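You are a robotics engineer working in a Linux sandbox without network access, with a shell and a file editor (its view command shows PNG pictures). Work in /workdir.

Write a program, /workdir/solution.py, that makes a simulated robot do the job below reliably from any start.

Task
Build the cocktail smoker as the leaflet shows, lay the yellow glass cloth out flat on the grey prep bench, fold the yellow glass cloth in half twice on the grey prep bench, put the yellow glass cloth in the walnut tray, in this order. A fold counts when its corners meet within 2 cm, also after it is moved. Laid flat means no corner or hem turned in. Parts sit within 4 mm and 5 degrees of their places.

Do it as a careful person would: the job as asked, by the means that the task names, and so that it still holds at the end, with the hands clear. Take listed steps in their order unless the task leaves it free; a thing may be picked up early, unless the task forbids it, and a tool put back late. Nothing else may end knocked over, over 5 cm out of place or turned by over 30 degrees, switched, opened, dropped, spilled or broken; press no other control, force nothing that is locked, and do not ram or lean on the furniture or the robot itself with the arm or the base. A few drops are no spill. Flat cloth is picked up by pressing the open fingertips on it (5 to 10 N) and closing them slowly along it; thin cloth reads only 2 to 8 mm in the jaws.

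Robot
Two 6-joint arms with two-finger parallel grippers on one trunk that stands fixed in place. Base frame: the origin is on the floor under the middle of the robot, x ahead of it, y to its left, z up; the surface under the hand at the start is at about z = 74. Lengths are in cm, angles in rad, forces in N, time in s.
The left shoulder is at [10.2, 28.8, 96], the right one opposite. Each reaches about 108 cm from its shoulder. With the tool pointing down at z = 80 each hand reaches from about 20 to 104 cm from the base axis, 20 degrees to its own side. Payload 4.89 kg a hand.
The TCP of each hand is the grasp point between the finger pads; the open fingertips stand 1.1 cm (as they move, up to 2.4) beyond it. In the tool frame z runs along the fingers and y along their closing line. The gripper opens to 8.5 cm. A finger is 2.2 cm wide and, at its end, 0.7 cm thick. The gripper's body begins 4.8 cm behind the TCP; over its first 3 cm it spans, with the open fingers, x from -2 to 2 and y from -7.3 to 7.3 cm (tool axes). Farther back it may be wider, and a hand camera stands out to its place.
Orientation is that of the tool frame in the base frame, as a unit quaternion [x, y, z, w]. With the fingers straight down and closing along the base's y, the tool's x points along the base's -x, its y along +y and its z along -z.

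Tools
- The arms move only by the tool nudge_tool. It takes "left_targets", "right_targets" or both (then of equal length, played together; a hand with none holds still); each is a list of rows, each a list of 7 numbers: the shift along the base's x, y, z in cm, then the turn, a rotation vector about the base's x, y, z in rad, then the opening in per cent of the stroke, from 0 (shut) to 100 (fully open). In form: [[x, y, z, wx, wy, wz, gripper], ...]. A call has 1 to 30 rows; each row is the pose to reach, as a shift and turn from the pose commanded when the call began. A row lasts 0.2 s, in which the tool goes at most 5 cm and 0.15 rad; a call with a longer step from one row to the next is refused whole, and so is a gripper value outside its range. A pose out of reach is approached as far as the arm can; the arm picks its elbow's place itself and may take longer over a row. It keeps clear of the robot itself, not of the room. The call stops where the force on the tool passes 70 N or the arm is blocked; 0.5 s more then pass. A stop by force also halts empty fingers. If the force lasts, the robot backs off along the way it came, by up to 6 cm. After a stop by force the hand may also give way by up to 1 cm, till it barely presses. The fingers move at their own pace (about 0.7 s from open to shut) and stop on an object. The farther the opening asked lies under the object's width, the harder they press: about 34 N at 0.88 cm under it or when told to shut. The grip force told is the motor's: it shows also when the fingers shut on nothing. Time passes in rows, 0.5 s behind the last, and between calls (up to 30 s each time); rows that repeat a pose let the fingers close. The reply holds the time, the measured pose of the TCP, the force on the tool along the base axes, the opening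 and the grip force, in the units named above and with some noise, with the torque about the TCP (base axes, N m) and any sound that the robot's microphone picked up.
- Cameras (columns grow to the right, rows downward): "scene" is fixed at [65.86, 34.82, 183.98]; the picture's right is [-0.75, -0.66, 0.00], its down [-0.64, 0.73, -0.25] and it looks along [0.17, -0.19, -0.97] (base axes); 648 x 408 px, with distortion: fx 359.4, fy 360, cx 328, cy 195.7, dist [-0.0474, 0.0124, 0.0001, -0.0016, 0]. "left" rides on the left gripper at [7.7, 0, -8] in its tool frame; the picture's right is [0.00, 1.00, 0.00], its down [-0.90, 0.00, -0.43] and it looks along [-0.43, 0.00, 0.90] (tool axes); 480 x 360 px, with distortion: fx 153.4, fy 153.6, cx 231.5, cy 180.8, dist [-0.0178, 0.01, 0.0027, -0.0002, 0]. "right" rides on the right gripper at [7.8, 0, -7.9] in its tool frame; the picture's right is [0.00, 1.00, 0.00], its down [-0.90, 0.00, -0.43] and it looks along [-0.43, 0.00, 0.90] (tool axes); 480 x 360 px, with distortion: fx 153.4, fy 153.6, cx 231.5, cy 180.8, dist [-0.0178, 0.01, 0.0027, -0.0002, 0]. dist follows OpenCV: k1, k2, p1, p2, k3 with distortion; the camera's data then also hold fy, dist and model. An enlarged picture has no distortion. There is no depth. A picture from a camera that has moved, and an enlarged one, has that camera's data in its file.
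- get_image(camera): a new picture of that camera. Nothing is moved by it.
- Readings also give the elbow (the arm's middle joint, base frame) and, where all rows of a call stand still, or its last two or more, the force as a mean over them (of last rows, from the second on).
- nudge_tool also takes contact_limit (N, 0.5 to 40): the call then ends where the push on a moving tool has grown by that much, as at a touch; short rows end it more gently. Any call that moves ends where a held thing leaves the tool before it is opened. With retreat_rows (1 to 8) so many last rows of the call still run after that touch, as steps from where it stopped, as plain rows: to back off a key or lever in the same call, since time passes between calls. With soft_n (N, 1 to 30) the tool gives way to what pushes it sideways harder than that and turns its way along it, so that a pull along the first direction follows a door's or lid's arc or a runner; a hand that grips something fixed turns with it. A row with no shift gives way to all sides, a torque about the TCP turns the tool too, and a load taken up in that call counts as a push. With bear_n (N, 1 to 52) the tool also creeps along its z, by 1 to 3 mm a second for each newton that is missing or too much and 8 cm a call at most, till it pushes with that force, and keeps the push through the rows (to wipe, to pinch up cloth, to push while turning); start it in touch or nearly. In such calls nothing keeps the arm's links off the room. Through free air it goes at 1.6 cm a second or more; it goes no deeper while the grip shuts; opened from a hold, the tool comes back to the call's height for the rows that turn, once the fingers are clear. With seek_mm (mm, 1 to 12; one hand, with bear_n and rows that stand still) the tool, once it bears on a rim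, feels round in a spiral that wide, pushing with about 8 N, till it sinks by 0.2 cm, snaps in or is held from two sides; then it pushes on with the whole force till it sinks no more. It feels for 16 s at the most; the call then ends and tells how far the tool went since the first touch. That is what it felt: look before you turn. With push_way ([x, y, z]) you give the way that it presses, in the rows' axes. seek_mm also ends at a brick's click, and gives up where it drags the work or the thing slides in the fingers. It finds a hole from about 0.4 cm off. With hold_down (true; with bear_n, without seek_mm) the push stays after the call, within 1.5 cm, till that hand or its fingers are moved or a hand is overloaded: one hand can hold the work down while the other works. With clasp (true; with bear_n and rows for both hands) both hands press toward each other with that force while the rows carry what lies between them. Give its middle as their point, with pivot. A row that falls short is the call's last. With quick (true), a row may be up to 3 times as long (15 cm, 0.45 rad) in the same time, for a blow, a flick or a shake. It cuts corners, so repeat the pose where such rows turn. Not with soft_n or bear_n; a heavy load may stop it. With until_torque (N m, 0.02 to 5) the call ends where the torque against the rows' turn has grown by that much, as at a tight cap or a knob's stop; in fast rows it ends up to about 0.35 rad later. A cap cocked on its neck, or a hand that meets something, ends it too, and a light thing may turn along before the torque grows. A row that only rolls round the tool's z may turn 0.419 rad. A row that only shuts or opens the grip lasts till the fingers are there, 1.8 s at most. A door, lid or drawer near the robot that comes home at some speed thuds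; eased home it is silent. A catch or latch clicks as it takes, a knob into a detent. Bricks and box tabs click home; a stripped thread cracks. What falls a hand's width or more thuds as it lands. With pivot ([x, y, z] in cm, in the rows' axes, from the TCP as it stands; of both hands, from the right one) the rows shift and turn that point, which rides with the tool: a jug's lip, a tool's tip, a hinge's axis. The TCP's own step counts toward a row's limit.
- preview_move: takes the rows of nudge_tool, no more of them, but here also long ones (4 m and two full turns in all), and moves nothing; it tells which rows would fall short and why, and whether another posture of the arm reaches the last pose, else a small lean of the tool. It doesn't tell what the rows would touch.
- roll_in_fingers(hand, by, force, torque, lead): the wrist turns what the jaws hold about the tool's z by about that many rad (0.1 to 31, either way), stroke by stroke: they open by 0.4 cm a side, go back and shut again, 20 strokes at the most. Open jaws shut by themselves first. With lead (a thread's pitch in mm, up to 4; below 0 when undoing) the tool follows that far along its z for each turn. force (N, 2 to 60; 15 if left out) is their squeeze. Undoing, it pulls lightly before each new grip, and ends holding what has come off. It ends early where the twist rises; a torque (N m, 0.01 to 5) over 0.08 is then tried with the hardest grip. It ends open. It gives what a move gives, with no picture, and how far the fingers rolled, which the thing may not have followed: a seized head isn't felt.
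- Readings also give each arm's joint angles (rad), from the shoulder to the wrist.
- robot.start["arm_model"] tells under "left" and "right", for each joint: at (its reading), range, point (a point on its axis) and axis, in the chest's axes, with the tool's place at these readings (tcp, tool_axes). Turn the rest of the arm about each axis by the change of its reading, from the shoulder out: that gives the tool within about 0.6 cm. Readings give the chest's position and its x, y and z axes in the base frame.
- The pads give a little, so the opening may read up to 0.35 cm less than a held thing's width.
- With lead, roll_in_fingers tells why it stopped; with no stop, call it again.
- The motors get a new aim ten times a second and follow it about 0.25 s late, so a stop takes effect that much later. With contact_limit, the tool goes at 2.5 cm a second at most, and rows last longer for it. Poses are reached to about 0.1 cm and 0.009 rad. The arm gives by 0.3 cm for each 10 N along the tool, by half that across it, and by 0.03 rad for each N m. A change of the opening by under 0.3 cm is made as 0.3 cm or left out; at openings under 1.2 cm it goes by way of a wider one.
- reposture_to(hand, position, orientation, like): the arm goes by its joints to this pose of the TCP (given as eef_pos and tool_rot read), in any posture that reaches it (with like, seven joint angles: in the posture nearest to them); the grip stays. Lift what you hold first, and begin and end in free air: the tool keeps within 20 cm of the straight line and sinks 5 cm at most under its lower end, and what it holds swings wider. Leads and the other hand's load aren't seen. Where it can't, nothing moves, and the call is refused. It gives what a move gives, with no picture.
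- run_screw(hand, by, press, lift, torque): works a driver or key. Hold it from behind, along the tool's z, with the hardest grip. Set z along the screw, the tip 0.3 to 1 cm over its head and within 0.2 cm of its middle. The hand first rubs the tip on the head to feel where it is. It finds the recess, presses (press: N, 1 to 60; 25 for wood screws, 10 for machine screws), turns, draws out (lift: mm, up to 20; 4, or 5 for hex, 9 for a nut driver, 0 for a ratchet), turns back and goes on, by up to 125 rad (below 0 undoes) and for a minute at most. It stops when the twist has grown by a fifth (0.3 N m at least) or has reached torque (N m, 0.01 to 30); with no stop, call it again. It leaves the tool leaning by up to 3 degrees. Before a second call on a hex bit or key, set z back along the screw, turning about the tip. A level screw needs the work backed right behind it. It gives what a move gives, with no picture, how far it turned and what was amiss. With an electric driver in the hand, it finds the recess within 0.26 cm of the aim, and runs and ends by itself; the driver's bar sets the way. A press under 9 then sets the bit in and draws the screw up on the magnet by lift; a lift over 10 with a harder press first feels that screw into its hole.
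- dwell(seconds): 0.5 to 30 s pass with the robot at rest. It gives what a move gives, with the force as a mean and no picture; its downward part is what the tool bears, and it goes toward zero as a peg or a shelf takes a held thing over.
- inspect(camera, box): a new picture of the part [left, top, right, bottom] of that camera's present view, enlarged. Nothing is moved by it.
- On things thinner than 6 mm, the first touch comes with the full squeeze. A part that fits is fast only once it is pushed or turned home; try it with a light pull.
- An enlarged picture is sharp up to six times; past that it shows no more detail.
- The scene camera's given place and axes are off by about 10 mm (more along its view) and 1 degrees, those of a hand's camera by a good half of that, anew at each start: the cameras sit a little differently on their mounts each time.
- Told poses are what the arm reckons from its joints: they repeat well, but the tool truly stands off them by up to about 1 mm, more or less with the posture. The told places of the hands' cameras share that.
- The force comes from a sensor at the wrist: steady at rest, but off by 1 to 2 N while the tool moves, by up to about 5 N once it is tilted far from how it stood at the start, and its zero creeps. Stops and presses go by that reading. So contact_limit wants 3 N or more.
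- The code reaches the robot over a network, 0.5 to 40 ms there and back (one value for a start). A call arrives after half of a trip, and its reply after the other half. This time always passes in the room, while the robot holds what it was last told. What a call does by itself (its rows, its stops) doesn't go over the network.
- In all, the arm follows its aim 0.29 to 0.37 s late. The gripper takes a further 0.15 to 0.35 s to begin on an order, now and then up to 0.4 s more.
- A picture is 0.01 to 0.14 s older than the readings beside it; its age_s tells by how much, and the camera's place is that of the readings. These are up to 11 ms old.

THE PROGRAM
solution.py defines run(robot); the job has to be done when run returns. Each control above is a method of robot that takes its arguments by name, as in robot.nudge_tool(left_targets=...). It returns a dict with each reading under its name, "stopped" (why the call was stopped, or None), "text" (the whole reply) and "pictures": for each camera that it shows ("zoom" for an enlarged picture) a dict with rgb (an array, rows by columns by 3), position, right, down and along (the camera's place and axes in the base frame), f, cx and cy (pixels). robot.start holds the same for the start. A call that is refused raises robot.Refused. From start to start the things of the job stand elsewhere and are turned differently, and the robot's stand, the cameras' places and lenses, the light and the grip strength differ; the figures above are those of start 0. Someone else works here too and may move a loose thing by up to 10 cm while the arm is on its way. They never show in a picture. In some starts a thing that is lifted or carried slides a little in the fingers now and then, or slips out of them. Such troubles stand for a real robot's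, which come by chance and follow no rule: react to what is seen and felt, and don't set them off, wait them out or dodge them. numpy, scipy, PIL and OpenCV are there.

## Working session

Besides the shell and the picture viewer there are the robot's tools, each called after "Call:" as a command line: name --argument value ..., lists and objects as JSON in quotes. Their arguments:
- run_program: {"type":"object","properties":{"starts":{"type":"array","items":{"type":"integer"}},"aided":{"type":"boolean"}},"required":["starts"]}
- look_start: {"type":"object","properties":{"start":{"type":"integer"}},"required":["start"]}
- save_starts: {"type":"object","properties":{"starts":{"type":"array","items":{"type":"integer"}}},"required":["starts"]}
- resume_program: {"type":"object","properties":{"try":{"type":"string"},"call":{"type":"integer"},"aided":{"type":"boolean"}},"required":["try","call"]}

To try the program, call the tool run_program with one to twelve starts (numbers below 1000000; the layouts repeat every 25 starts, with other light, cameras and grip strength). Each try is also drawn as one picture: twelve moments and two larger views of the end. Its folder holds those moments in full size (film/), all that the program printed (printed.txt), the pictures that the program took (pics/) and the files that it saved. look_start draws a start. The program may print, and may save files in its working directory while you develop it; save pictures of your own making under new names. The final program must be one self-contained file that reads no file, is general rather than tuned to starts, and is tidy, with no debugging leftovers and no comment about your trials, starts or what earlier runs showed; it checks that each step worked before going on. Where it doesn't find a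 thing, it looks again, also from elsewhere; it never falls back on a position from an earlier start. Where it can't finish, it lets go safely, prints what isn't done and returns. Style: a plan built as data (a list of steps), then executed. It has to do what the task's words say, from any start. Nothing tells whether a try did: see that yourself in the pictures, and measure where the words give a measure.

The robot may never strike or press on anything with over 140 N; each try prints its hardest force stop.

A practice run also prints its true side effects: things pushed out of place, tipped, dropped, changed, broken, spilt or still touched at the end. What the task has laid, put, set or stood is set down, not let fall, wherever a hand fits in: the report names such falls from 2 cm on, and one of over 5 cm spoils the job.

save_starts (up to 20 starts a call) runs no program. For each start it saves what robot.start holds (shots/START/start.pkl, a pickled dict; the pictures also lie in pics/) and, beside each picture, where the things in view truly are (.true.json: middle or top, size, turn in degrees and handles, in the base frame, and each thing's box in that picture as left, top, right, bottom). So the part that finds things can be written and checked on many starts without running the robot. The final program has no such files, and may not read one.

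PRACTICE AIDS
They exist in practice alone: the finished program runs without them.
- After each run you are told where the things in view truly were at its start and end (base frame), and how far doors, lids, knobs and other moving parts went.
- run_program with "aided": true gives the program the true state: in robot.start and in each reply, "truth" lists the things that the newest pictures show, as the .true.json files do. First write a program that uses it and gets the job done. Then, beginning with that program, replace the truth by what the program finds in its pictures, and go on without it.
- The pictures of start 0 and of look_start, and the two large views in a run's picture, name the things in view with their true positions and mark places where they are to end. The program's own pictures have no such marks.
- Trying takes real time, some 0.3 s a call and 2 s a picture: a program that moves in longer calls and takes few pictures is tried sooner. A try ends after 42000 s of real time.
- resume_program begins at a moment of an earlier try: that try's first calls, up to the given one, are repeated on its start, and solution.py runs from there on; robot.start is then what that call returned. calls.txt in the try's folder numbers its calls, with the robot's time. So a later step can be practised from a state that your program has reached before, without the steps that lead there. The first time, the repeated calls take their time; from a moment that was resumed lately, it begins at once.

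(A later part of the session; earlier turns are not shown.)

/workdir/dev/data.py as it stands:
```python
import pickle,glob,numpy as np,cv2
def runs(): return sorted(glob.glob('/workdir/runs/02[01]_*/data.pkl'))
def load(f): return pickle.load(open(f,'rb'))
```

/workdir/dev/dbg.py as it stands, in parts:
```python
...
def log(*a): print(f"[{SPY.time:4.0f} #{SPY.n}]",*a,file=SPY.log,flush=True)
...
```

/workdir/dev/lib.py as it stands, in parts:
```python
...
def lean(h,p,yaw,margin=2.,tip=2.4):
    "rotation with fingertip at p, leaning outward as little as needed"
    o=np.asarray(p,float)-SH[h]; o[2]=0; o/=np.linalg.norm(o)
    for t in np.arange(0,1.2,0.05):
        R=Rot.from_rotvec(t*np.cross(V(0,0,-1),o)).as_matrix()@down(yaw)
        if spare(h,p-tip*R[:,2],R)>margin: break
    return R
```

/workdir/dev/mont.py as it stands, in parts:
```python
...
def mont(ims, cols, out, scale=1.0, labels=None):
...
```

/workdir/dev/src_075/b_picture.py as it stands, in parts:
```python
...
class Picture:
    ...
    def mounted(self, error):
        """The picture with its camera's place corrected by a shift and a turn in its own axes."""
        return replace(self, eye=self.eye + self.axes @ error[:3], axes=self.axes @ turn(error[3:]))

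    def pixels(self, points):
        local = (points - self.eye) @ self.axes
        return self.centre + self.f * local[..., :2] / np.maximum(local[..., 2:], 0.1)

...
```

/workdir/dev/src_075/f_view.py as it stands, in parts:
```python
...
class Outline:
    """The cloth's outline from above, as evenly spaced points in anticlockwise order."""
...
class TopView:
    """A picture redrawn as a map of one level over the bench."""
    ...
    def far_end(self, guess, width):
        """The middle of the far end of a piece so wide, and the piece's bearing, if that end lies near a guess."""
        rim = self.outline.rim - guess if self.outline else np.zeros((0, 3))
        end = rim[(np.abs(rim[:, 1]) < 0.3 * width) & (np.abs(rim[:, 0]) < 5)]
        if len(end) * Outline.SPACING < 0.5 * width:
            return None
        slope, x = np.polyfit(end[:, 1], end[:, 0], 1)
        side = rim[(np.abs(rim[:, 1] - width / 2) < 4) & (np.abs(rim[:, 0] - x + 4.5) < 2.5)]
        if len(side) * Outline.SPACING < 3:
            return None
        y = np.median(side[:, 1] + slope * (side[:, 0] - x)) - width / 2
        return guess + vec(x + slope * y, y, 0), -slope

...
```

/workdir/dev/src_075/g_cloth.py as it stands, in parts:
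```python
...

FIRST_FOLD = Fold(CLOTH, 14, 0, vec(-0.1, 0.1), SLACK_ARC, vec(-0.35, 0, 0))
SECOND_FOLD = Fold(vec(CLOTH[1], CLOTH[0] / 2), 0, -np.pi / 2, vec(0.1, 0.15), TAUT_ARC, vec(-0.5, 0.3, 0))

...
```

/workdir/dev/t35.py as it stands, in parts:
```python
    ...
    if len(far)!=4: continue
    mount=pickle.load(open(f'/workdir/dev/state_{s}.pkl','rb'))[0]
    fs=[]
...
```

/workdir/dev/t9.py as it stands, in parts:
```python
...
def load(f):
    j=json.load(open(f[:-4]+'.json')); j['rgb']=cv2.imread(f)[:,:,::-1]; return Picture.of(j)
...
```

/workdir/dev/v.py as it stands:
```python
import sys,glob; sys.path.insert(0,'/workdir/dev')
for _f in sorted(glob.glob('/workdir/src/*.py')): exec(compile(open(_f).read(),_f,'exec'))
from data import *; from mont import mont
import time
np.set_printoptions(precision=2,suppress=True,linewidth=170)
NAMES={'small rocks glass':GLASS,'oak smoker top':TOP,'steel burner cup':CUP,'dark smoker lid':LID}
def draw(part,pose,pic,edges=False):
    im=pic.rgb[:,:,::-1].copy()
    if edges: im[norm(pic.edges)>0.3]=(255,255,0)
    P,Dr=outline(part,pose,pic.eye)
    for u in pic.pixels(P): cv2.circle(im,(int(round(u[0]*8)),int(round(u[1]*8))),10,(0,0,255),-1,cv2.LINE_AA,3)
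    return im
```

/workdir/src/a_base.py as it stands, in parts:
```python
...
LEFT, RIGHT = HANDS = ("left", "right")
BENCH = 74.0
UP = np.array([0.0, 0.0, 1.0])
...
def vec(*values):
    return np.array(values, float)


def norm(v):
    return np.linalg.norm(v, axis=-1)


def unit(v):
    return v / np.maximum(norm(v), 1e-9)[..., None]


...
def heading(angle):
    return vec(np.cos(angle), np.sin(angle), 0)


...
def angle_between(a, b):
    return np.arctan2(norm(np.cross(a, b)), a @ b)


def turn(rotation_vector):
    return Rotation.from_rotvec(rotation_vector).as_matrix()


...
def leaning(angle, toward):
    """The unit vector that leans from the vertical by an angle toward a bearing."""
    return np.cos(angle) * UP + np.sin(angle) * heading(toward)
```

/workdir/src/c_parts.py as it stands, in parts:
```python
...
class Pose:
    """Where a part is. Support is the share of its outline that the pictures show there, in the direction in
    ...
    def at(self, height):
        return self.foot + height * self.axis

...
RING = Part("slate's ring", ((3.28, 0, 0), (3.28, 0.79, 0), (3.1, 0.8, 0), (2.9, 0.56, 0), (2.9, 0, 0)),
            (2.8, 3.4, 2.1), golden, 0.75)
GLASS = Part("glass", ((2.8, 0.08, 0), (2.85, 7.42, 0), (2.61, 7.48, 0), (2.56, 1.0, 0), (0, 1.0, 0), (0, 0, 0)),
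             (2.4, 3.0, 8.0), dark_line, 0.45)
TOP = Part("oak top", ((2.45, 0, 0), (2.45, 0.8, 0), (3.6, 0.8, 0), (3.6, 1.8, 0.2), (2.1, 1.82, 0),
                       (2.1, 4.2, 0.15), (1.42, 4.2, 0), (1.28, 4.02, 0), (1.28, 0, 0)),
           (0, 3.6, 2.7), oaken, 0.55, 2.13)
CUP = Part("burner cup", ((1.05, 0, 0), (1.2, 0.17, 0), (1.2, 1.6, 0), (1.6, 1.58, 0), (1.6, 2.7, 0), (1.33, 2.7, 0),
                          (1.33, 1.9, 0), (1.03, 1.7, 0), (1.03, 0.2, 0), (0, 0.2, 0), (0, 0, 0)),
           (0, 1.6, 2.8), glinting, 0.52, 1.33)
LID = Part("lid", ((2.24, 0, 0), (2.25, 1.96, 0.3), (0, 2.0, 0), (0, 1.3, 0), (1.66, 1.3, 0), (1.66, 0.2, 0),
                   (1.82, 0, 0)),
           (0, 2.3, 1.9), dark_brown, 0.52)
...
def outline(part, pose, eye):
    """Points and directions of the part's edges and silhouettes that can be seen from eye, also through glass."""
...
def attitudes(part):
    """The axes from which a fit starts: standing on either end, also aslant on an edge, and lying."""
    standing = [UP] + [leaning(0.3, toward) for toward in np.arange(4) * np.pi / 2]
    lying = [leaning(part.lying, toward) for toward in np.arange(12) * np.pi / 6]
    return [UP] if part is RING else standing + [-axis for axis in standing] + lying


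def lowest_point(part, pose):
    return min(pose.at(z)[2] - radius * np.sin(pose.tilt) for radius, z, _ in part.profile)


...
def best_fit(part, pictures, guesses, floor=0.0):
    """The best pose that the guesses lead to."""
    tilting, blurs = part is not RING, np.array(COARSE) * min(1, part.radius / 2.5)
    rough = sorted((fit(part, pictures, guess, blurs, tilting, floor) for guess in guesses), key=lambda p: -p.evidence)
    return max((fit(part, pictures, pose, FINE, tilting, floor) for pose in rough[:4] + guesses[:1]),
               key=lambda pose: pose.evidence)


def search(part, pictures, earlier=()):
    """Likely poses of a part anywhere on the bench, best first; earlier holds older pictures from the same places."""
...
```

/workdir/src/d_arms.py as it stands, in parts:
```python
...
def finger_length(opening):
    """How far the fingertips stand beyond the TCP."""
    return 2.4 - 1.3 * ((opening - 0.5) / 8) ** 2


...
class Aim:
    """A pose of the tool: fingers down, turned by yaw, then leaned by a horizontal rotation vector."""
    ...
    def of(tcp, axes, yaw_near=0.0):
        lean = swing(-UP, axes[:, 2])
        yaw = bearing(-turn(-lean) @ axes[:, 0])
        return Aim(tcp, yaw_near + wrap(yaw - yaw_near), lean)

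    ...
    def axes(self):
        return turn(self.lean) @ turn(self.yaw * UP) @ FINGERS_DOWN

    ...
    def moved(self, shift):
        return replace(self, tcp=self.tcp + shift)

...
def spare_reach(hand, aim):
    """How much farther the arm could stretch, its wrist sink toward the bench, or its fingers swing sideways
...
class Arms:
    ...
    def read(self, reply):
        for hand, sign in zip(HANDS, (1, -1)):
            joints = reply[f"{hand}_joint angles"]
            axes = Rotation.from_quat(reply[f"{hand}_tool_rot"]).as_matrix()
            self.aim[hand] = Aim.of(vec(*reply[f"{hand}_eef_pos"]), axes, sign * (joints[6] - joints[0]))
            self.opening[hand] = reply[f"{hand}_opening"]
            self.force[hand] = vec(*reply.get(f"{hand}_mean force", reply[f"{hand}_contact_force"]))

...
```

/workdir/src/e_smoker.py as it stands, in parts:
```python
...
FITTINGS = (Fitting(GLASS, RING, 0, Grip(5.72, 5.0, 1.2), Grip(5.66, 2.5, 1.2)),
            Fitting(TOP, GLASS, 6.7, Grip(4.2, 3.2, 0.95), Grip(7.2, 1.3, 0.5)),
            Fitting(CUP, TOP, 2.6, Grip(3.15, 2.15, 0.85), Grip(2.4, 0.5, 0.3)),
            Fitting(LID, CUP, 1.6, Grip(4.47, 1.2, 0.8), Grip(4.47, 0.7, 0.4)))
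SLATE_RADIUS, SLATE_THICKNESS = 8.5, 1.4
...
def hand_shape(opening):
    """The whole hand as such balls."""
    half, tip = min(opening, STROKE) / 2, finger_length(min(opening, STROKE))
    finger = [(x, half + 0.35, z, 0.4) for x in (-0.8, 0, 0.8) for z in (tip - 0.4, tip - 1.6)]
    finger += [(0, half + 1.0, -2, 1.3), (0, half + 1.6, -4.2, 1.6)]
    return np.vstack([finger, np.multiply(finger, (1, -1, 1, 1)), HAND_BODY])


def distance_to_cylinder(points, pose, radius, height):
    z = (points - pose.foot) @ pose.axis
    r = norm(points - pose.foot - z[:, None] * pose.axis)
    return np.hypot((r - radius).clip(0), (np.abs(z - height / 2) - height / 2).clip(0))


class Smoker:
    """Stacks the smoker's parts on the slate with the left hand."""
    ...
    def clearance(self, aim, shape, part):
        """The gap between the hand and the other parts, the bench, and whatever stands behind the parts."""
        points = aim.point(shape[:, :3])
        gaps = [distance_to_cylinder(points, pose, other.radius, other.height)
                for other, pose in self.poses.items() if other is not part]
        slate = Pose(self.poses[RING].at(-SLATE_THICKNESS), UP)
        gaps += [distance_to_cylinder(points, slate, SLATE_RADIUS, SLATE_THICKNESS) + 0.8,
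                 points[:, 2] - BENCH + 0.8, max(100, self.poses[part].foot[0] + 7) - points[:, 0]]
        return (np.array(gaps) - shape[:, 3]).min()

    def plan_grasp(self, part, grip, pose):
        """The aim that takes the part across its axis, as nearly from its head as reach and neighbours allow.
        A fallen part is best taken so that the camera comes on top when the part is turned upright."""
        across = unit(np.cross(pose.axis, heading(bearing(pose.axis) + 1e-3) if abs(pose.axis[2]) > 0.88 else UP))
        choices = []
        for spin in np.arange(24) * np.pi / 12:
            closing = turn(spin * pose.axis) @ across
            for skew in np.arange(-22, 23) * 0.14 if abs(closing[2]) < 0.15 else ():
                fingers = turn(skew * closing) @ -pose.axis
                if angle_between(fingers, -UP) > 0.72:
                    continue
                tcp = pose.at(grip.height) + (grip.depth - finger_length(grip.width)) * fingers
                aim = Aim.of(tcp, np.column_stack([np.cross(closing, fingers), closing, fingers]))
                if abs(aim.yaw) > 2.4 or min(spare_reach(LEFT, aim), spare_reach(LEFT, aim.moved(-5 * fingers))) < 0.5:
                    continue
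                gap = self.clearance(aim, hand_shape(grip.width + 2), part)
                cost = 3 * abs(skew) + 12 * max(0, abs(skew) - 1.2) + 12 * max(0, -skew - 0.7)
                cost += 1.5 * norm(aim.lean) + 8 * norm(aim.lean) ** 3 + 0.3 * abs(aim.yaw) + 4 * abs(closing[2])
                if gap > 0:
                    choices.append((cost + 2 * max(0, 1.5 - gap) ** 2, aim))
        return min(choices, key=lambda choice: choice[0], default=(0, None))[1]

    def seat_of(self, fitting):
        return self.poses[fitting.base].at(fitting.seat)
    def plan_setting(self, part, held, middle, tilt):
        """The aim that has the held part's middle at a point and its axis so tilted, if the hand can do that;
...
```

View /workdir/runs/081_start1008/film.png

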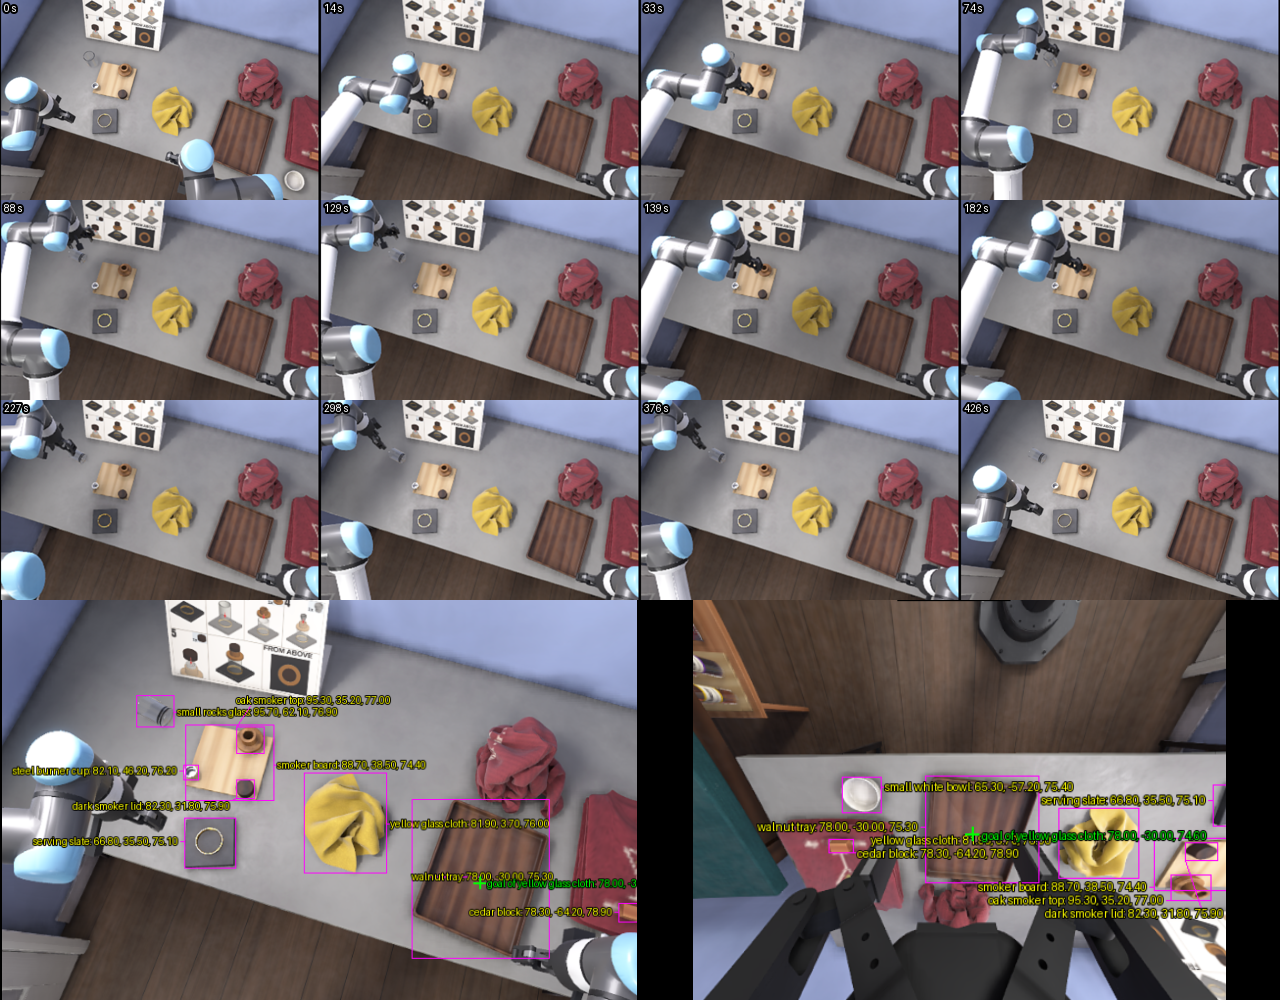

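```bash
cd /workdir; sed -n 1,25p dev/t9.py; cat > dev/u6.py <<'E'
exec(open('/workdir/dev/t9.py').read().split("if __name__")[0])
import time
sm=Smoker(None)
def P_(c,part): return Pose(vec(*c)-part.height/2*UP,UP)
sm.poses={RING:Pose(vec(66.8,35.5,75.4),UP),TOP:P_((95.3,35.2,77),TOP),CUP:P_((82.1,46.2,76.2),CUP),LID:P_((82.3,31.8,75.9),LID)}
pics=[load(f'/workdir/runs/081_start1008/pics/{k}_zoom.png') for k in (231,233)]
mid=vec(95.7,62.1,76.9)
pose=best_fit(GLASS,pics,[Pose(mid-a*3.74,a) for a in attitudes(GLASS)]); print(pose,pose.at(3.74))
sm.poses[GLASS]=pose
t=time.time(); print(sm.plan_grasp(GLASS,FITTINGS[0].grip,pose),time.time()-t)
E
python3 dev/u6.py
```

```text
exec(open('/workdir/dev/v.py').read())
import json
def load(f):
    j=json.load(open(f[:-4]+'.json')); j['rgb']=cv2.imread(f)[:,:,::-1]; return Picture.of(j)
if __name__=='__main__':
  from lay import things
  ims=[]
  for s in range(0,25):
    p=load(f'/workdir/shots/{s}/pics/000_right.png'); T=things(s)
    v=TopView(p); o=v.outline(); t=TopView(p,76).tray(57.3+5*(s==9)); tt=T['cloth tray']
    print(s,p.eye,'tray',(t.middle[:2]-tt['top'][:2],round(np.degrees(t.bearing)-tt['yaw']-90)) if t else None, o and round(o.area), o and [(c.point[:2].round(1).tolist(),round(c.flaw,2)) for c in o.corners][:3], np.round(v.free_strip(T['yellow glass cloth']['centre'][1]),1))
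Pose(foot=array([94.87, 58.88, 76.56]), axis=array([0.19, 0.98, 0.01]), support=np.float64(0.42894761788194957), evidence=np.float64(-75.03131551666125)) [95.59 62.54 76.6 ]
None 0.008465290069580078
```

```bash
cd /workdir; python3 - <<'E'
p='src/e_smoker.py'; s=open(p).read()
old=s[s.index("        for spin in np.arange(24) * np.pi / 12:\n            closing"):s.index("        return min(choices, key=lambda choice: choice[0], default=(0, None))[1]\n\n    def seat_of")]
new='''        for spin in np.arange(48) * np.pi / 24:
            closing = turn(spin * pose.axis) @ across
            for skew in np.arange(-22, 23) * 0.14 if abs(closing[2]) < 0.4 else ():
                fingers = turn(skew * closing) @ -pose.axis
                if angle_between(fingers, -UP) > 0.72:
                    continue
                tcp = pose.at(grip.height) + (grip.depth - finger_length(grip.width)) * fingers
                aim = Aim.of(tcp, np.column_stack([np.cross(closing, fingers), closing, fingers]))
                if abs(aim.yaw) > 2.4 or min(spare_reach(LEFT, aim), spare_reach(LEFT, aim.moved(-5 * fingers))) < 0.5:
                    continue
                gap = self.clearance(aim, hand_shape(grip.width + 2), part)
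                cost = 3 * abs(skew) + 12 * max(0, abs(skew) - 1.2) + 12 * max(0, -skew - 0.7)
                cost += 1.5 * norm(aim.lean) + 8 * norm(aim.lean) ** 3 + 0.3 * abs(aim.yaw)
                if gap > 0:
                    choices.append((cost + 4 * abs(closing[2]) + 30 * closing[2] ** 2 + 2 * max(0, 1.5 - gap) ** 2, aim))
'''
s=s.replace(old,new); open(p,'w').write(s)
E
cat dev/v.py | head -20
cat >> dev/u6.py <<'E'
def show(a): return None if a is None else (a.tcp.round(1),round(float(a.yaw),2),np.round(a.lean,2),round(a.axes[2,1],2))
print(show(sm.plan_grasp(GLASS,FITTINGS[0].grip,pose)))
far={RING:Pose(vec(66.8,-35.5,75.4),UP)}
for f in FITTINGS:
    part=f.part; print(part.name)
    for x in (104,100,96,90,80,62):
        row=[]
        for y in (75,68,60,50,35,20):
            n=0
            for b in np.arange(8)*np.pi/4+0.2:
                ax=leaning(part.lying,b); p=Pose(vec(x,y,0)-ax*part.height/2,ax); p=Pose(p.foot+(BENCH-lowest_point(part,p))*UP,ax)
                sm.poses={**far,part:p}
                n+=sm.plan_grasp(part,f.grip,p) is not None
            row.append(n)
        print(x,row)
E
time python3 dev/u6.py
```

```text
import sys,glob; sys.path.insert(0,'/workdir/dev')
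for _f in sorted(glob.glob('/workdir/src/*.py')): exec(compile(open(_f).read(),_f,'exec'))
from data import *; from mont import mont
import time
np.set_printoptions(precision=2,suppress=True,linewidth=170)
NAMES={'small rocks glass':GLASS,'oak smoker top':TOP,'steel burner cup':CUP,'dark smoker lid':LID}
def draw(part,pose,pic,edges=False):
    im=pic.rgb[:,:,::-1].copy()
    if edges: im[norm(pic.edges)>0.3]=(255,255,0)
    P,Dr=outline(part,pose,pic.eye)
    for u in pic.pixels(P): cv2.circle(im,(int(round(u[0]*8)),int(round(u[1]*8))),10,(0,0,255),-1,cv2.LINE_AA,3)
    return im
Pose(foot=array([94.87, 58.88, 76.56]), axis=array([0.19, 0.98, 0.01]), support=np.float64(0.42894761788194957), evidence=np.float64(-75.03131551666125)) [95.59 62.54 76.6 ]
Aim(tcp=array([95.72, 64.  , 77.21]), yaw=np.float64(-1.8091599946339103), lean=array([-0.35, -0.19,  0.  ])) 0.05861306190490723
(array([95.7, 64. , 77.2]), -1.81, array([-0.35, -0.19,  0.  ]), np.float64(0.26))
glass
104 [5, 5, 7, 7, 7, 7]
100 [7, 7, 7, 7, 7, 7]
96 [7, 7, 7, 7, 7, 7]
90 [8, 8, 8, 8, 8, 8]
80 [8, 8, 8, 8, 8, 8]
62 [8, 8, 8, 8, 8, 8]
oak top
104 [5, 6, 8, 8, 8, 6]
100 [8, 8, 8, 8, 8, 8]
96 [8, 8, 8, 8, 8, 8]
90 [8, 8, 8, 8, 8, 8]
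80 [8, 8, 8, 8, 8, 8]
62 [8, 8, 8, 8, 8, 8]
burner cup
104 [6, 6, 8, 8, 8, 8]
100 [8, 8, 8, 8, 8, 8]
96 [8, 8, 8, 8, 8, 8]
90 [8, 8, 8, 8, 8, 8]
80 [8, 8, 8, 8, 8, 8]
62 [8, 8, 8, 8, 8, 8]
lid
104 [6, 6, 8, 8, 8, 8]
100 [8, 8, 8, 8, 8, 8]
96 [8, 8, 8, 8, 8, 8]
90 [8, 8, 8, 8, 8, 8]
80 [8, 8, 8, 8, 8, 8]
62 [8, 8, 8, 8, 8, 8]
real	0m57.948s
user	0m57.088s
sys	0m0.133s
```

```bash
cd /workdir; cat > dev/u7.py <<'E'
exec(open('/workdir/dev/t9.py').read().split("if __name__")[0])
sm=Smoker(None)
def show(a): return None if a is None else (a.tcp.round(1),round(float(a.yaw),2),np.round(a.lean,2),round(a.axes[2,1],2))
far={RING:Pose(vec(66.8,35.5,75.4),UP)}
f=FITTINGS[0]; part=f.part
for x,y in ((96,60),(100,50),(85,60)):
    for b in np.arange(12)*np.pi/6+0.1:
        ax=leaning(part.lying,b); p=Pose(vec(x,y,0)-ax*part.height/2,ax); p=Pose(p.foot+(BENCH-lowest_point(part,p))*UP,ax)
        sm.poses={**far,part:p}
        a=sm.plan_grasp(part,f.grip,p); s=None
        if a:
            foot, axis = (p.foot - a.tcp) @ a.axes, p.axis @ a.axes
            sm.arms=type('A',(),{'aim':{LEFT:a}}); held=Pose(foot,axis)
            s=sm.plan_setting(part,held,far[RING].at(3.74),0)
        print(x,y,round(b,1),show(a),'->',s and (round(float(s.yaw),2),round(float(s.lean@heading(s.yaw+np.pi/2)),2)))
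E
python3 dev/u7.py
```

```text
96 60 0.1 (array([97.1, 60.1, 77.5]), 0.1, array([ 0.02, -0.25,  0.  ]), np.float64(0.0)) -> None
96 60 0.6 None -> None
96 60 1.1 (array([96.3, 61.3, 77.4]), -2.03, array([-0.32, -0.28,  0.  ]), np.float64(0.38)) -> (-2.55, 1.4)
96 60 1.7 (array([95.8, 61.5, 77.4]), -1.5, array([-0.44, -0.17,  0.  ]), np.float64(0.13)) -> (-2.55, 1.12)
96 60 2.2 (array([95.1, 61.3, 77.4]), -0.95, array([-0.37, -0.26,  0.  ]), np.float64(0.0)) -> (-2.52, 1.12)
96 60 2.7 (array([94.6, 60.6, 77.4]), -0.42, array([-0.19, -0.41,  0.  ]), np.float64(-0.0)) -> (-2.52, 1.12)
96 60 3.2 (array([94.5, 59.8, 77.4]), 0.1, array([ 0.05, -0.45,  0.  ]), np.float64(-0.0)) -> (-2.52, 1.12)
96 60 3.8 (array([94.7, 59.1, 77.4]), 0.62, array([ 0.26, -0.37,  0.  ]), np.float64(-0.0)) -> (-2.52, 1.12)
96 60 4.3 (array([95.4, 58.6, 77.4]), 1.15, array([ 0.41, -0.19,  0.  ]), np.float64(-0.0)) -> (-2.52, 1.12)
96 60 4.8 (array([96. , 58.5, 77.4]), 1.71, array([ 0.34, -0.22,  0.  ]), np.float64(-0.26)) -> (1.19, 1.26)
96 60 5.3 (array([96.4, 59. , 77.4]), 2.14, array([ 0.02, -0.46,  0.  ]), np.float64(-0.38)) -> None
96 60 5.9 (array([97. , 59.4, 77.5]), -0.44, array([ 0.19, -0.21,  0.  ]), np.float64(0.26)) -> None
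100 50 0.1 (array([101.1,  50.1,  77.5]), 0.1, array([ 0.02, -0.25,  0.  ]), np.float64(0.0)) -> None
100 50 0.6 None -> None
100 50 1.1 (array([100.3,  51.3,  77.4]), -2.03, array([-0.32, -0.28,  0.  ]), np.float64(0.38)) -> (-2.55, 1.4)
100 50 1.7 (array([99.8, 51.5, 77.4]), -1.5, array([-0.44, -0.17,  0.  ]), np.float64(0.13)) -> (-2.55, 1.12)
100 50 2.2 (array([99.1, 51.3, 77.4]), -0.95, array([-0.37, -0.26,  0.  ]), np.float64(0.0)) -> (-2.52, 1.12)
100 50 2.7 (array([98.6, 50.6, 77.4]), -0.42, array([-0.19, -0.41,  0.  ]), np.float64(-0.0)) -> (-2.52, 1.12)
100 50 3.2 (array([98.5, 49.8, 77.4]), 0.1, array([ 0.05, -0.45,  0.  ]), np.float64(-0.0)) -> (-2.52, 1.12)
100 50 3.8 (array([98.7, 49.1, 77.4]), 0.62, array([ 0.26, -0.37,  0.  ]), np.float64(-0.0)) -> (-2.52, 1.12)
100 50 4.3 (array([99.4, 48.6, 77.4]), 1.15, array([ 0.41, -0.19,  0.  ]), np.float64(-0.0)) -> (-2.52, 1.12)
100 50 4.8 (array([100. ,  48.5,  77.4]), 1.71, array([ 0.34, -0.22,  0.  ]), np.float64(-0.26)) -> (1.19, 1.26)
100 50 5.3 (array([100.4,  49. ,  77.4]), 2.14, array([ 0.02, -0.46,  0.  ]), np.float64(-0.38)) -> None
100 50 5.9 None -> None
85 60 0.1 (array([86.4, 60.1, 77.5]), 0.1, array([-0.02,  0.17,  0.  ]), np.float64(0.0)) -> None
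85 60 0.6 (array([86.2, 60.9, 77.5]), 0.62, array([-0.18,  0.25,  0.  ]), np.float64(-0.0)) -> None
85 60 1.1 (array([85.6, 61.4, 77.4]), -1.99, array([-0.41,  0.19,  0.  ]), np.float64(0.0)) -> (-2.52, 1.12)
85 60 1.7 (array([84.8, 61.5, 77.4]), -1.47, array([-0.45, -0.05,  0.  ]), np.float64(-0.0)) -> (-2.52, 1.12)
85 60 2.2 (array([84.1, 61.3, 77.4]), -0.95, array([-0.37, -0.26,  0.  ]), np.float64(0.0)) -> (-2.52, 1.12)
85 60 2.7 (array([83.6, 60.6, 77.4]), -0.42, array([-0.19, -0.41,  0.  ]), np.float64(-0.0)) -> (-2.52, 1.12)
85 60 3.2 (array([83.5, 59.8, 77.4]), 0.1, array([ 0.05, -0.45,  0.  ]), np.float64(-0.0)) -> (-2.52, 1.12)
85 60 3.8 (array([83.7, 59.1, 77.4]), 0.62, array([ 0.26, -0.37,  0.  ]), np.float64(-0.0)) -> (-2.52, 1.12)
85 60 4.3 (array([84.4, 58.6, 77.4]), 1.15, array([ 0.41, -0.19,  0.  ]), np.float64(-0.0)) -> (-2.52, 1.12)
85 60 4.8 (array([85.2, 58.5, 77.4]), 1.67, array([ 0.45,  0.05, -0.  ]), np.float64(-0.0)) -> (-2.52, 1.12)
85 60 5.3 (array([85.9, 58.7, 77.4]), 2.19, array([ 0.37,  0.26, -0.  ]), np.float64(0.0)) -> (-2.52, 1.12)
85 60 5.9 (array([86.3, 59.4, 77.5]), -0.42, array([ 0.13,  0.28, -0.  ]), np.float64(-0.0)) -> None
```

```bash
cd /workdir; python3 - <<'E'
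p='src/e_smoker.py'; s=open(p).read()
s=s.replace("""        gaps += [distance_to_cylinder(points, slate, SLATE_RADIUS, SLATE_THICKNESS) + 0.8,
                 points[:, 2] - BENCH + 0.8, max(100, self.poses[part].foot[0] + 7) - points[:, 0]]""","""        back = max(100, self.poses[part].at(part.height / 2)[0] + 7)
        gaps += [distance_to_cylinder(points, slate, SLATE_RADIUS, SLATE_THICKNESS) + 0.8,
                 points[:, 2] - BENCH + 0.8, back - points[:, 0]]""")
open(p,'w').write(s)
E
python3 dev/u7.py | grep -c "^[0-9. ]*None"; sed -n '/FLAT/,$p' runs/081_start1005/log.txt | cut -c1-420
```

```text
0
[ 494 #160] FLAT 1087 m0.64 [ 0.1 -0.1  0.4  0.   0.4 -0.1] z[0. 0. 0. 0.]
[ 494 #160] AREA 1087
[ 494 #160] SHOVE [-4.    0.06] -0.01
[ 511 #168] look area 1063 box [74.16  4.95] -0.01 [38.88 27.48] m0.94 [([55.6, 18.9], 1.3), ([93.4, -8.6], 1.4), ([93.0, 18.6], 3.0), ([54.9, -8.8], 3.8)] TRUE ([[93.8, -8.9, 74.1], [54.8, -8.5, 72.6], [55.5, 18.9, 72.2], [93.6, 18.6, 74.1]], 1.0)
[ 511 #168] EDGE [2.7 2.5] 2.2 [[93.7, 18.6], [54.2, 18.8], [54.0, -8.7], [93.5, -8.9]] [[54.8, -8.5, 72.6], [55.5, 18.9, 72.2], [93.6, 18.6, 74.1], [93.8, -8.9, 74.1]]
[ 531 #173] FACES True [0.23, 0.21] 
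[ 539 #176] far [80.1   5.07] (array([79.88,  4.43, 74.  ]), np.float64(-0.086760266497984)) [[80.3, -9.1, 74.1], [54.6, -8.8, 93.1], [54.6, 18.4, 92.9], [80.0, 18.4, 74.1]]
[ 562 #183] look area 549 box [70.77  4.8 ] 1.53 [28.01 19.54] m0.57 [([61.6, 19.3], 1.1), ([81.7, 18.0], 2.0), ([80.0, -9.2], 2.1), ([60.4, -9.4], 3.4)] TRUE ([[80.2, -9.2, 74.1], [79.1, -9.2, 74.3], [81.0, 17.7, 75.4], [81.0, 18.3, 74.1]], 0.52)
[ 562 #183] FOLD [-1.1  0.   0.2] [ 0.  -0.6  1.3]  [28.01 19.54]
[ 562 #183] SHOVE [-2.76  0.2 ] -1.53
[ 586 #192] look area 542 box [68.14  4.82] 0.01 [27.61 19.63] m0.65 [([81.8, -5.2], 2.3), ([53.8, 14.5], 2.6), ([54.8, -5.3], 3.1), ([82.3, 14.7], 3.2)] TRUE ([[54.9, -5.0, 72.9], [54.8, -3.9, 73.3], [81.4, -4.7, 75.3], [82.0, -4.6, 74.1]], 0.5)
[ 586 #192] EDGE [2.9 2.6] 2.8 [[81.8, 14.8], [53.8, 14.4], [54.1, -5.1], [82.1, -4.8]] [[54.8, -3.9, 73.3], [54.9, -5.0, 72.9], [81.4, -4.7, 75.3], [82.0, -4.6, 74.1]]
[ 607 #197] FACES True [0.32, 0.32] 
[ 613 #200] far [80.1   4.63] (array([81.27,  5.37, 74.  ]), np.float64(0.02045184178269517)) [[62.7, -5.0, 87.0], [62.8, -3.8, 86.8], [80.7, -4.4, 75.4], [81.3, -4.4, 74.1]]
[ 634 #207] look area 283 box [74.65  5.54] -1.56 [20.3  13.98] m0.69 [([67.9, -4.8], 1.7), ([68.0, 15.5], 1.7), ([81.5, 16.1], 2.4), ([81.4, -4.8], 3.7)] TRUE ([[81.6, -3.8, 74.7], [81.7, -2.7, 74.4], [80.7, -4.6, 74.7], [81.1, -4.5, 74.1]], 0.27)
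[ 634 #207] FOLD [-0.4 -0.1] [0.6 1.8] [0.5 0.7] z[0 2 1 3] 2.2 [20.3  13.98]
[ 637 #208] look area 219 box [74.97  2.56] -1.49 [16.67 13.29] m2.64 [([68.6, 7.9], 2.7), ([81.1, 13.8], 4.2), ([81.2, -5.9], 6.3), ([68.4, -5.5], 9.8)] TRUE ([[81.6, -3.8, 74.7], [81.7, -2.7, 74.4], [80.7, -4.6, 74.7], [81.1, -4.5, 74.1]], 0.27)
[ 637 #208] TRAY [ 76.5 -30.1] 0.0 [74.5, -30.6, 75.3] -3.0
[ 637 #208] SHOVE [-9.33 -5.54] -2.18
[ 666 #217] look area 287 box [65.38 -0.08] -0.61 [20.52 14.  ] m0.90 [([61.2, 11.7], 1.6), ([77.2, -0.4], 2.0), ([70.4, -11.5], 4.3), ([53.2, 0.7], 5.8)] TRUE ([[53.7, -0.1, 74.3], [54.6, -0.9, 74.1], [53.5, 1.0, 74.3], [54.5, 0.8, 71.9]], 0.27)
[ 666 #217] EDGE [ 3.6 -4.5] 3.1 [[77.8, -0.3], [61.2, 11.4], [53.1, -0.0], [69.7, -11.7]] [[53.5, 1.0, 74.3], [53.7, -0.1, 74.3], [54.5, 0.8, 71.9], [54.6, -0.9, 74.1]]
[ 685 #222] FACES True [0.67] 
[ 715 #230] look area 284 box [ 74.8  -29.81] -0.07 [20.68 13.81] m1.52 [([64.0, -35.5], 3.7), ([85.4, -23.8], 4.0), ([65.0, -22.2], 4.3), ([85.2, -35.5], 8.5)] TRUE ([[64.4, -35.9, 75.4], [65.4, -36.2, 75.0], [63.6, -35.7, 75.6], [63.0, -35.9, 74.7]], 0.27)
[ 715 #230] STOWED [0.6 0.2] [ 2.4 -0.3] [1.4 0. ] z[0 2 3 1] 2.4
[ 715 #230] PUTDOWN {'left': 8.53, 'right': 8.53}
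```

```bash
cd /workdir; cat > dev/u8.py <<'E'
exec(open('/workdir/dev/t9.py').read().split("if __name__")[0])
import re
ims=[];labs=[]
for d in sorted(glob.glob('/workdir/runs/081_start*')+glob.glob('/workdir/runs/067_start*')):
    L=open(d+'/log.txt').read().split('\n'); k=0
    for i,l in enumerate(L):
        m=re.search(r'far \[(.*?)\] \(array\(\[(.*?)\]\), np.float64\((.*?)\)\) (\[\[.*)',l)
        if not m: continue
        far=np.array(eval('['+m[2]+']')); b=float(m[3]); C=np.array(eval(m[4])); F=C[np.argsort(-C[:,0])[:2]]; F=F[np.argsort(F[:,1])]
        res=next((x for x in L[i:] if 'FOLD' in x),'')
        if np.ptp(F[:,1])>20:
            print(d[-13:],'fit-true',(far-F.mean(0))[:2],'bearing',round(b,3),'true',round(-(F[1,0]-F[0,0])/(F[1,1]-F[0,1]),3),res[11:70])
E
python3 dev/u8.py; grep -n "inspect" runs/081_start1005/calls.txt | awk '$2>535 && $2<545'; ls runs/081_start1005/pics | tail -42 | grep png | tr '\n' ' '
```

```text
ns/067_start0 fit-true [-0.12  0.04] bearing -0.007 true 0.011  FOLD [0.  0.4 0.2] [0.  0.4 0.6]  [27.61 19.5 ]
s/067_start12 fit-true [-0.04 -0.1 ] bearing -0.022 true 0.004  FOLD [-0.1  0.5  0.4] [0.2 0.4 0.7]  [27.78 19.7 ]
s/067_start17 fit-true [-0.12  0.08] bearing 0.022 true 0.036  FOLD [ 0.  -0.1  0.2] [ 0.  -0.5  1.6]  [27.91 19.58]
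s/067_start19 fit-true [0.06 0.28] bearing 0.008 true 0.011  FOLD [0.5 0.9 0.2] [0.1 0.8 0.6]  [28.02 19.74]
s/067_start21 fit-true [-0.09  0.04] bearing 0.0 true 0.022  FOLD [0.  0.3 0.2] [ 0.4 -0.4  1.4]  [27.86 19.5 ]
s/067_start23 fit-true [0.32 0.12] bearing 0.024 true 0.029  FOLD [0.1 0.4 0.2] [ 0.3 -0.2  1.6]  [27.81 19.54]
s/067_start24 fit-true [0.13 0.07] bearing -0.022 true -0.004  FOLD [0.3 0.1 0.3] [0.3 0.3 0.5]  [27.9  19.72]
ns/067_start6 fit-true [0.23 0.11] bearing 0.006 true 0.015  FOLD [0.6 0.8 0.2] [0.7 0.1 0.9]  [27.61 19.46]
ns/067_start9 fit-true [-0.01  0.09] bearing -0.022 true 0.004  FOLD [0.1 0.7 0.3] [ 0.2 -0.1  0.7]  [27.74 19.63]
081_start1001 fit-true [0.1  0.19] bearing 0.019 true 0.036  FOLD [-0.7  1.4  1.2] [ 0.1 -0.1  1. ]  [27.86 19.69]
081_start1002 fit-true [0.19 0.16] bearing 0.004 true 0.011  FOLD [0.7 0.7 0.3] [0.2 0.8 0.4]  [27.94 19.69]
081_start1003 fit-true [0.02 0.34] bearing -0.0 true 0.022  FOLD [0.2 0.9 0.2] [0.  0.3 1.2]  [27.6  19.44]
081_start1004 fit-true [0.33 0.2 ] bearing -0.013 true 0.004  FOLD [0.1 0.1 0.1] [0.4 0.1 1.2]  [27.88 19.79]
081_start1005 fit-true [-0.27 -0.22] bearing -0.087 true 0.011  FOLD [-1.1  0.   0.2] [ 0.  -0.6  1.3]  [28.01 19.54]
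081_start1010 fit-true [-0.19  0.12] bearing -0.026 true -0.004  FOLD [-0.3  0.4  0.2] [-0.4 -0.1  1.1]  [27.76 19.5 ]
081_start1014 fit-true [0.22 0.13] bearing 0.001 true -0.007  FOLD [0.8 0.3 0.1] [0.5 0.3 0.5]  [27.98 19.74]
081_start1016 fit-true [0.15 0.08] bearing -0.014 true -0.0  FOLD [0.4 0.3 0.1] [0.3 0.  0.8]  [27.79 19.75]
081_start1020 fit-true [0.   0.28] bearing -0.017 true -0.0  FOLD [0.3 0.5 0.1] [0.1 0.6 1. ]  [27.82 19.67]
245:245 538.6 s inspect
159_zoom.png 160_left.png 163_zoom.png 171_scene.png 175_zoom.png 181_scene.png 196_zoom.png 206_zoom.png 230_zoom.png 239_zoom.png 263_zoom.png 273_zoom.png 283_zoom.png 291_zoom.png 302_zoom.png 312_zoom.png 321_zoom.png 323_zoom.png 333_zoom.png 342_right.png 350_zoom.png 
```

```bash
cd /workdir; cat > dev/u9.py <<'E'
exec(open('/workdir/dev/t9.py').read().split("if __name__")[0])
def farpic(d,k=0):
    t=[float(l[1:5]) for l in open(d+'/log.txt') if '] far [' in l][k]
    for f in sorted(glob.glob(d+'/pics/*_zoom.json')):
        j=json.load(open(f))
        if j['position'][2]<109 and j['position'][0]<65 and j['f']<400 and 12<j['position'][1]<30 or 0: yield f[:-5]+'.png'
ims=[]
for s in sys.argv[1:]:
    for f in list(farpic(f'/workdir/runs/{s}'))[-2:]:
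        p=load(f); v=TopView(p); im=p.rgb[:,:,::-1].copy(); print(f,p.eye,im.shape)
        for u in p.pixels(v.outline.rim[::3]+0.2*UP): cv2.circle(im,(int(u[0]),int(u[1])),1,(0,0,255),-1)
        ims.append(im)
mont(ims,2,'/workdir/view/a.png')
E
python3 dev/u9.py 081_start1005 081_start1010
```

```text
/workdir/runs/081_start1005/pics/283_zoom.png [ 54.6   23.89 101.9 ] (358, 480, 3)
/workdir/runs/081_start1005/pics/312_zoom.png [62.72 21.12 94.35] (358, 480, 3)
/workdir/runs/081_start1010/pics/281_zoom.png [ 54.67  27.98 101.89] (358, 480, 3)
/workdir/runs/081_start1010/pics/311_zoom.png [62.85 25.5  94.47] (358, 480, 3)
```

View /workdir/view/a.png

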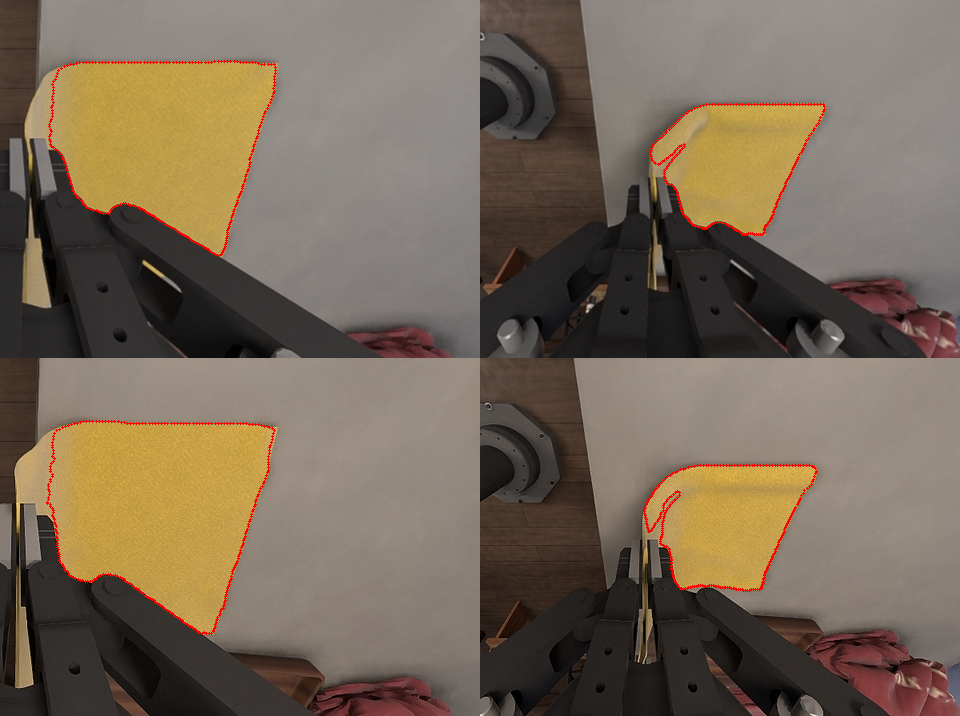

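```bash
cd /workdir; cat > dev/u9.py <<'E'
exec(open('/workdir/dev/t9.py').read().split("if __name__")[0])
import re,pickle
def cases():
    for d in sorted(glob.glob('/workdir/runs/081_start*')+glob.glob('/workdir/runs/067_start*')):
        s=d.split('start')[-1]; L=open(d+'/log.txt').read().split('\n')
        fars=[m for l in L if (m:=re.search(r'far \[(.*?)\] \(array\(\[(.*?)\]\), np.float64\((.*?)\)\) (\[\[.*)',l))]
        fs=[f[:-5]+'.png' for f in sorted(glob.glob(d+'/pics/*_zoom.json')) if (j:=json.load(open(f)))['position'][2]<104 and j['position'][0]<70 and j['f']<400 and j['along'][1]<-0.1 and j['along'][2]<-0.7]
        if len(fs)!=len(fars) or not fars: print('skip',d,len(fs),len(fars)); continue
        mount=pickle.load(open(f'/workdir/dev/state_{s}.pkl','rb'))[0]
        for f,m in zip(fs,fars):
            C=np.array(eval(m[4])); guess=vec(*map(float,m[1].split()),74)
            yield s,load(f).mounted(mount),guess,C,np.array(eval('['+m[2]+']')),float(m[3])
if __name__=='__main__':
    ims=[]; out=[]
    for s,p,guess,C,far,b in cases():
        v=TopView(p); out.append((s,v.outline.rim,guess,C,far,b))
        k=9; im=np.full((int(34*k),int(24*k),3),255,np.uint8)
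        uv=lambda P:(int((P[0]-guess[0]+20)*k),int((guess[1]+17-P[1])*k))
        for P in v.outline.rim: cv2.circle(im,uv(P),0,(0,0,0),-1)
        for P in C: cv2.circle(im,uv(P),3,(0,0,255),-1)
        cv2.line(im,uv(far+15*heading(b+np.pi/2)),uv(far-15*heading(b+np.pi/2)),(255,0,0),1); cv2.putText(im,s,(5,15),0,0.5,(0,120,0),1)
        ims.append(im)
    pickle.dump(out,open('/workdir/dev/far.pkl','wb'))
    mont(ims[-18:],6,'/workdir/view/a.png')
E
python3 dev/u9.py
```

```text
skip /workdir/runs/067_start3 0 0
skip /workdir/runs/081_start1008 0 0
```

View /workdir/view/a.png

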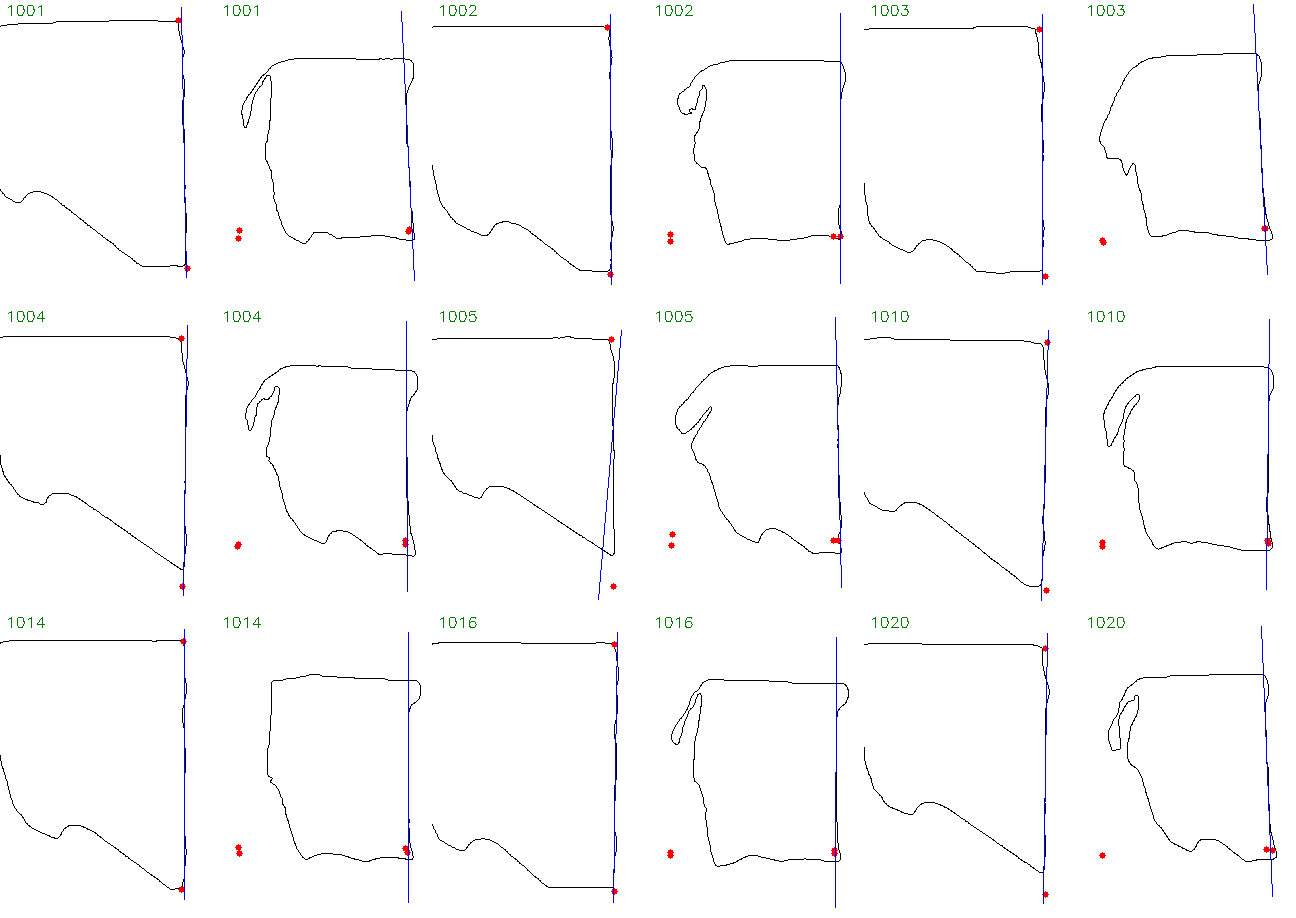

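```bash
cd /workdir; python3 - <<'E'
p='src/f_view.py'; s=open(p).read()
s=s.replace("""        end = rim[(np.abs(rim[:, 1]) < 0.3 * width) & (np.abs(rim[:, 0]) < 5)]
        if len(end) * Outline.SPACING < 0.5 * width:""","""        course = unit(np.roll(rim, -5, 0) - np.roll(rim, 5, 0))
        end = rim[(np.abs(rim[:, 1]) < 0.3 * width) & (np.abs(rim[:, 0]) < 5) & (course[:, 1] > 0.92)]
        if len(end) * Outline.SPACING < 0.35 * width:""")
s=s.replace("""(np.abs(rim[:, 0] - x + 4.5) < 2.5)]""","""(np.abs(rim[:, 0] - x + 4.5) < 2.5) & (course[:, 0] < -0.9)]""")
open(p,'w').write(s)
p='src/g_cloth.py'; s=open(p).read()
s=s.replace("SLACK_ARC, vec(-0.35, 0, 0))","SLACK_ARC, vec(-0.45, -0.2, 0))").replace("TAUT_ARC, vec(-0.5, 0.3, 0))","TAUT_ARC, vec(-0.5, 0.05, 0))")
open(p,'w').write(s)
E
cat > dev/u10.py <<'E'
exec(open('/workdir/dev/t9.py').read().split("if __name__")[0])
import pickle
for s,rim,guess,C,far,b in pickle.load(open('/workdir/dev/far.pkl','rb')):
    v=TopView.__new__(TopView); v.outline=Outline(rim)
    first=np.ptp(C[:,1])>20
    r=v.far_end(guess,27.5 if first else 19.65); print(s,first,(r[0]-far)[:2],round(r[1],3),round(b,3))
E
python3 dev/u10.py | awk '{printf "%s | ", $0; if (NR%2==0) print ""}'
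```

```text
0 True [-0.   -0.02] -0.007 -0.007 | 0 False [ 0.   -0.07] 0.024 0.024 | 
12 True [-0.   -0.01] -0.022 -0.022 | 12 False [-0.    0.02] 0.004 0.004 | 
17 True [-0.   -0.02] 0.022 0.022 | 17 False [-0.   -0.04] 0.026 0.026 | 
19 True [0.   0.01] 0.008 0.008 | 19 False [0.   0.05] -0.015 -0.015 | 
21 True [-0.   -0.04] 0.001 0.0 | 21 False [ 0.   -0.08] 0.028 0.028 | 
23 True [ 0.   -0.04] 0.024 0.024 | 23 False [ 0.   -0.05] 0.025 0.025 | 
24 True [-0.    0.02] -0.022 -0.022 | 24 False [0.   0.03] -0.005 -0.005 | 
6 True [ 0.   -0.03] 0.006 0.006 | 6 False [ 0.01 -0.09] 0.052 0.052 | 
9 True [ 0.   -0.02] -0.022 -0.022 | 9 False [ 0. -0.] 0.019 0.019 | 
1001 True [ 0.   -0.05] 0.019 0.019 | 1001 False [0.   0.02] 0.051 0.051 | 
1002 True [0.   0.01] 0.004 0.004 | 1002 False [0.   0.02] -0.001 -0.001 | 
1003 True [ 0.   -0.09] -0.0 -0.0 | 1003 False [ 0.   -0.11] 0.051 0.051 | 
1004 True [-0.   -0.01] -0.013 -0.013 | 1004 False [0.   0.07] 0.005 0.005 | 
1005 True [0.35 0.4 ] 0.012 -0.087 | 1005 False [-0.   -0.05] 0.021 0.02 | 
1010 True [-0.  0.] -0.027 -0.026 | 1010 False [ 0.   -0.08] -0.01 -0.01 | 
1014 True [0.   0.02] 0.001 0.001 | 1014 False [0.   0.04] -0.0 -0.0 | 
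1016 True [-0.   -0.04] -0.014 -0.014 | 1016 False [-0.    0.05] -0.004 -0.004 | 
1020 True [ 0.   -0.01] -0.017 -0.017 | 1020 False [0.   0.01] 0.039 0.039 | 
```

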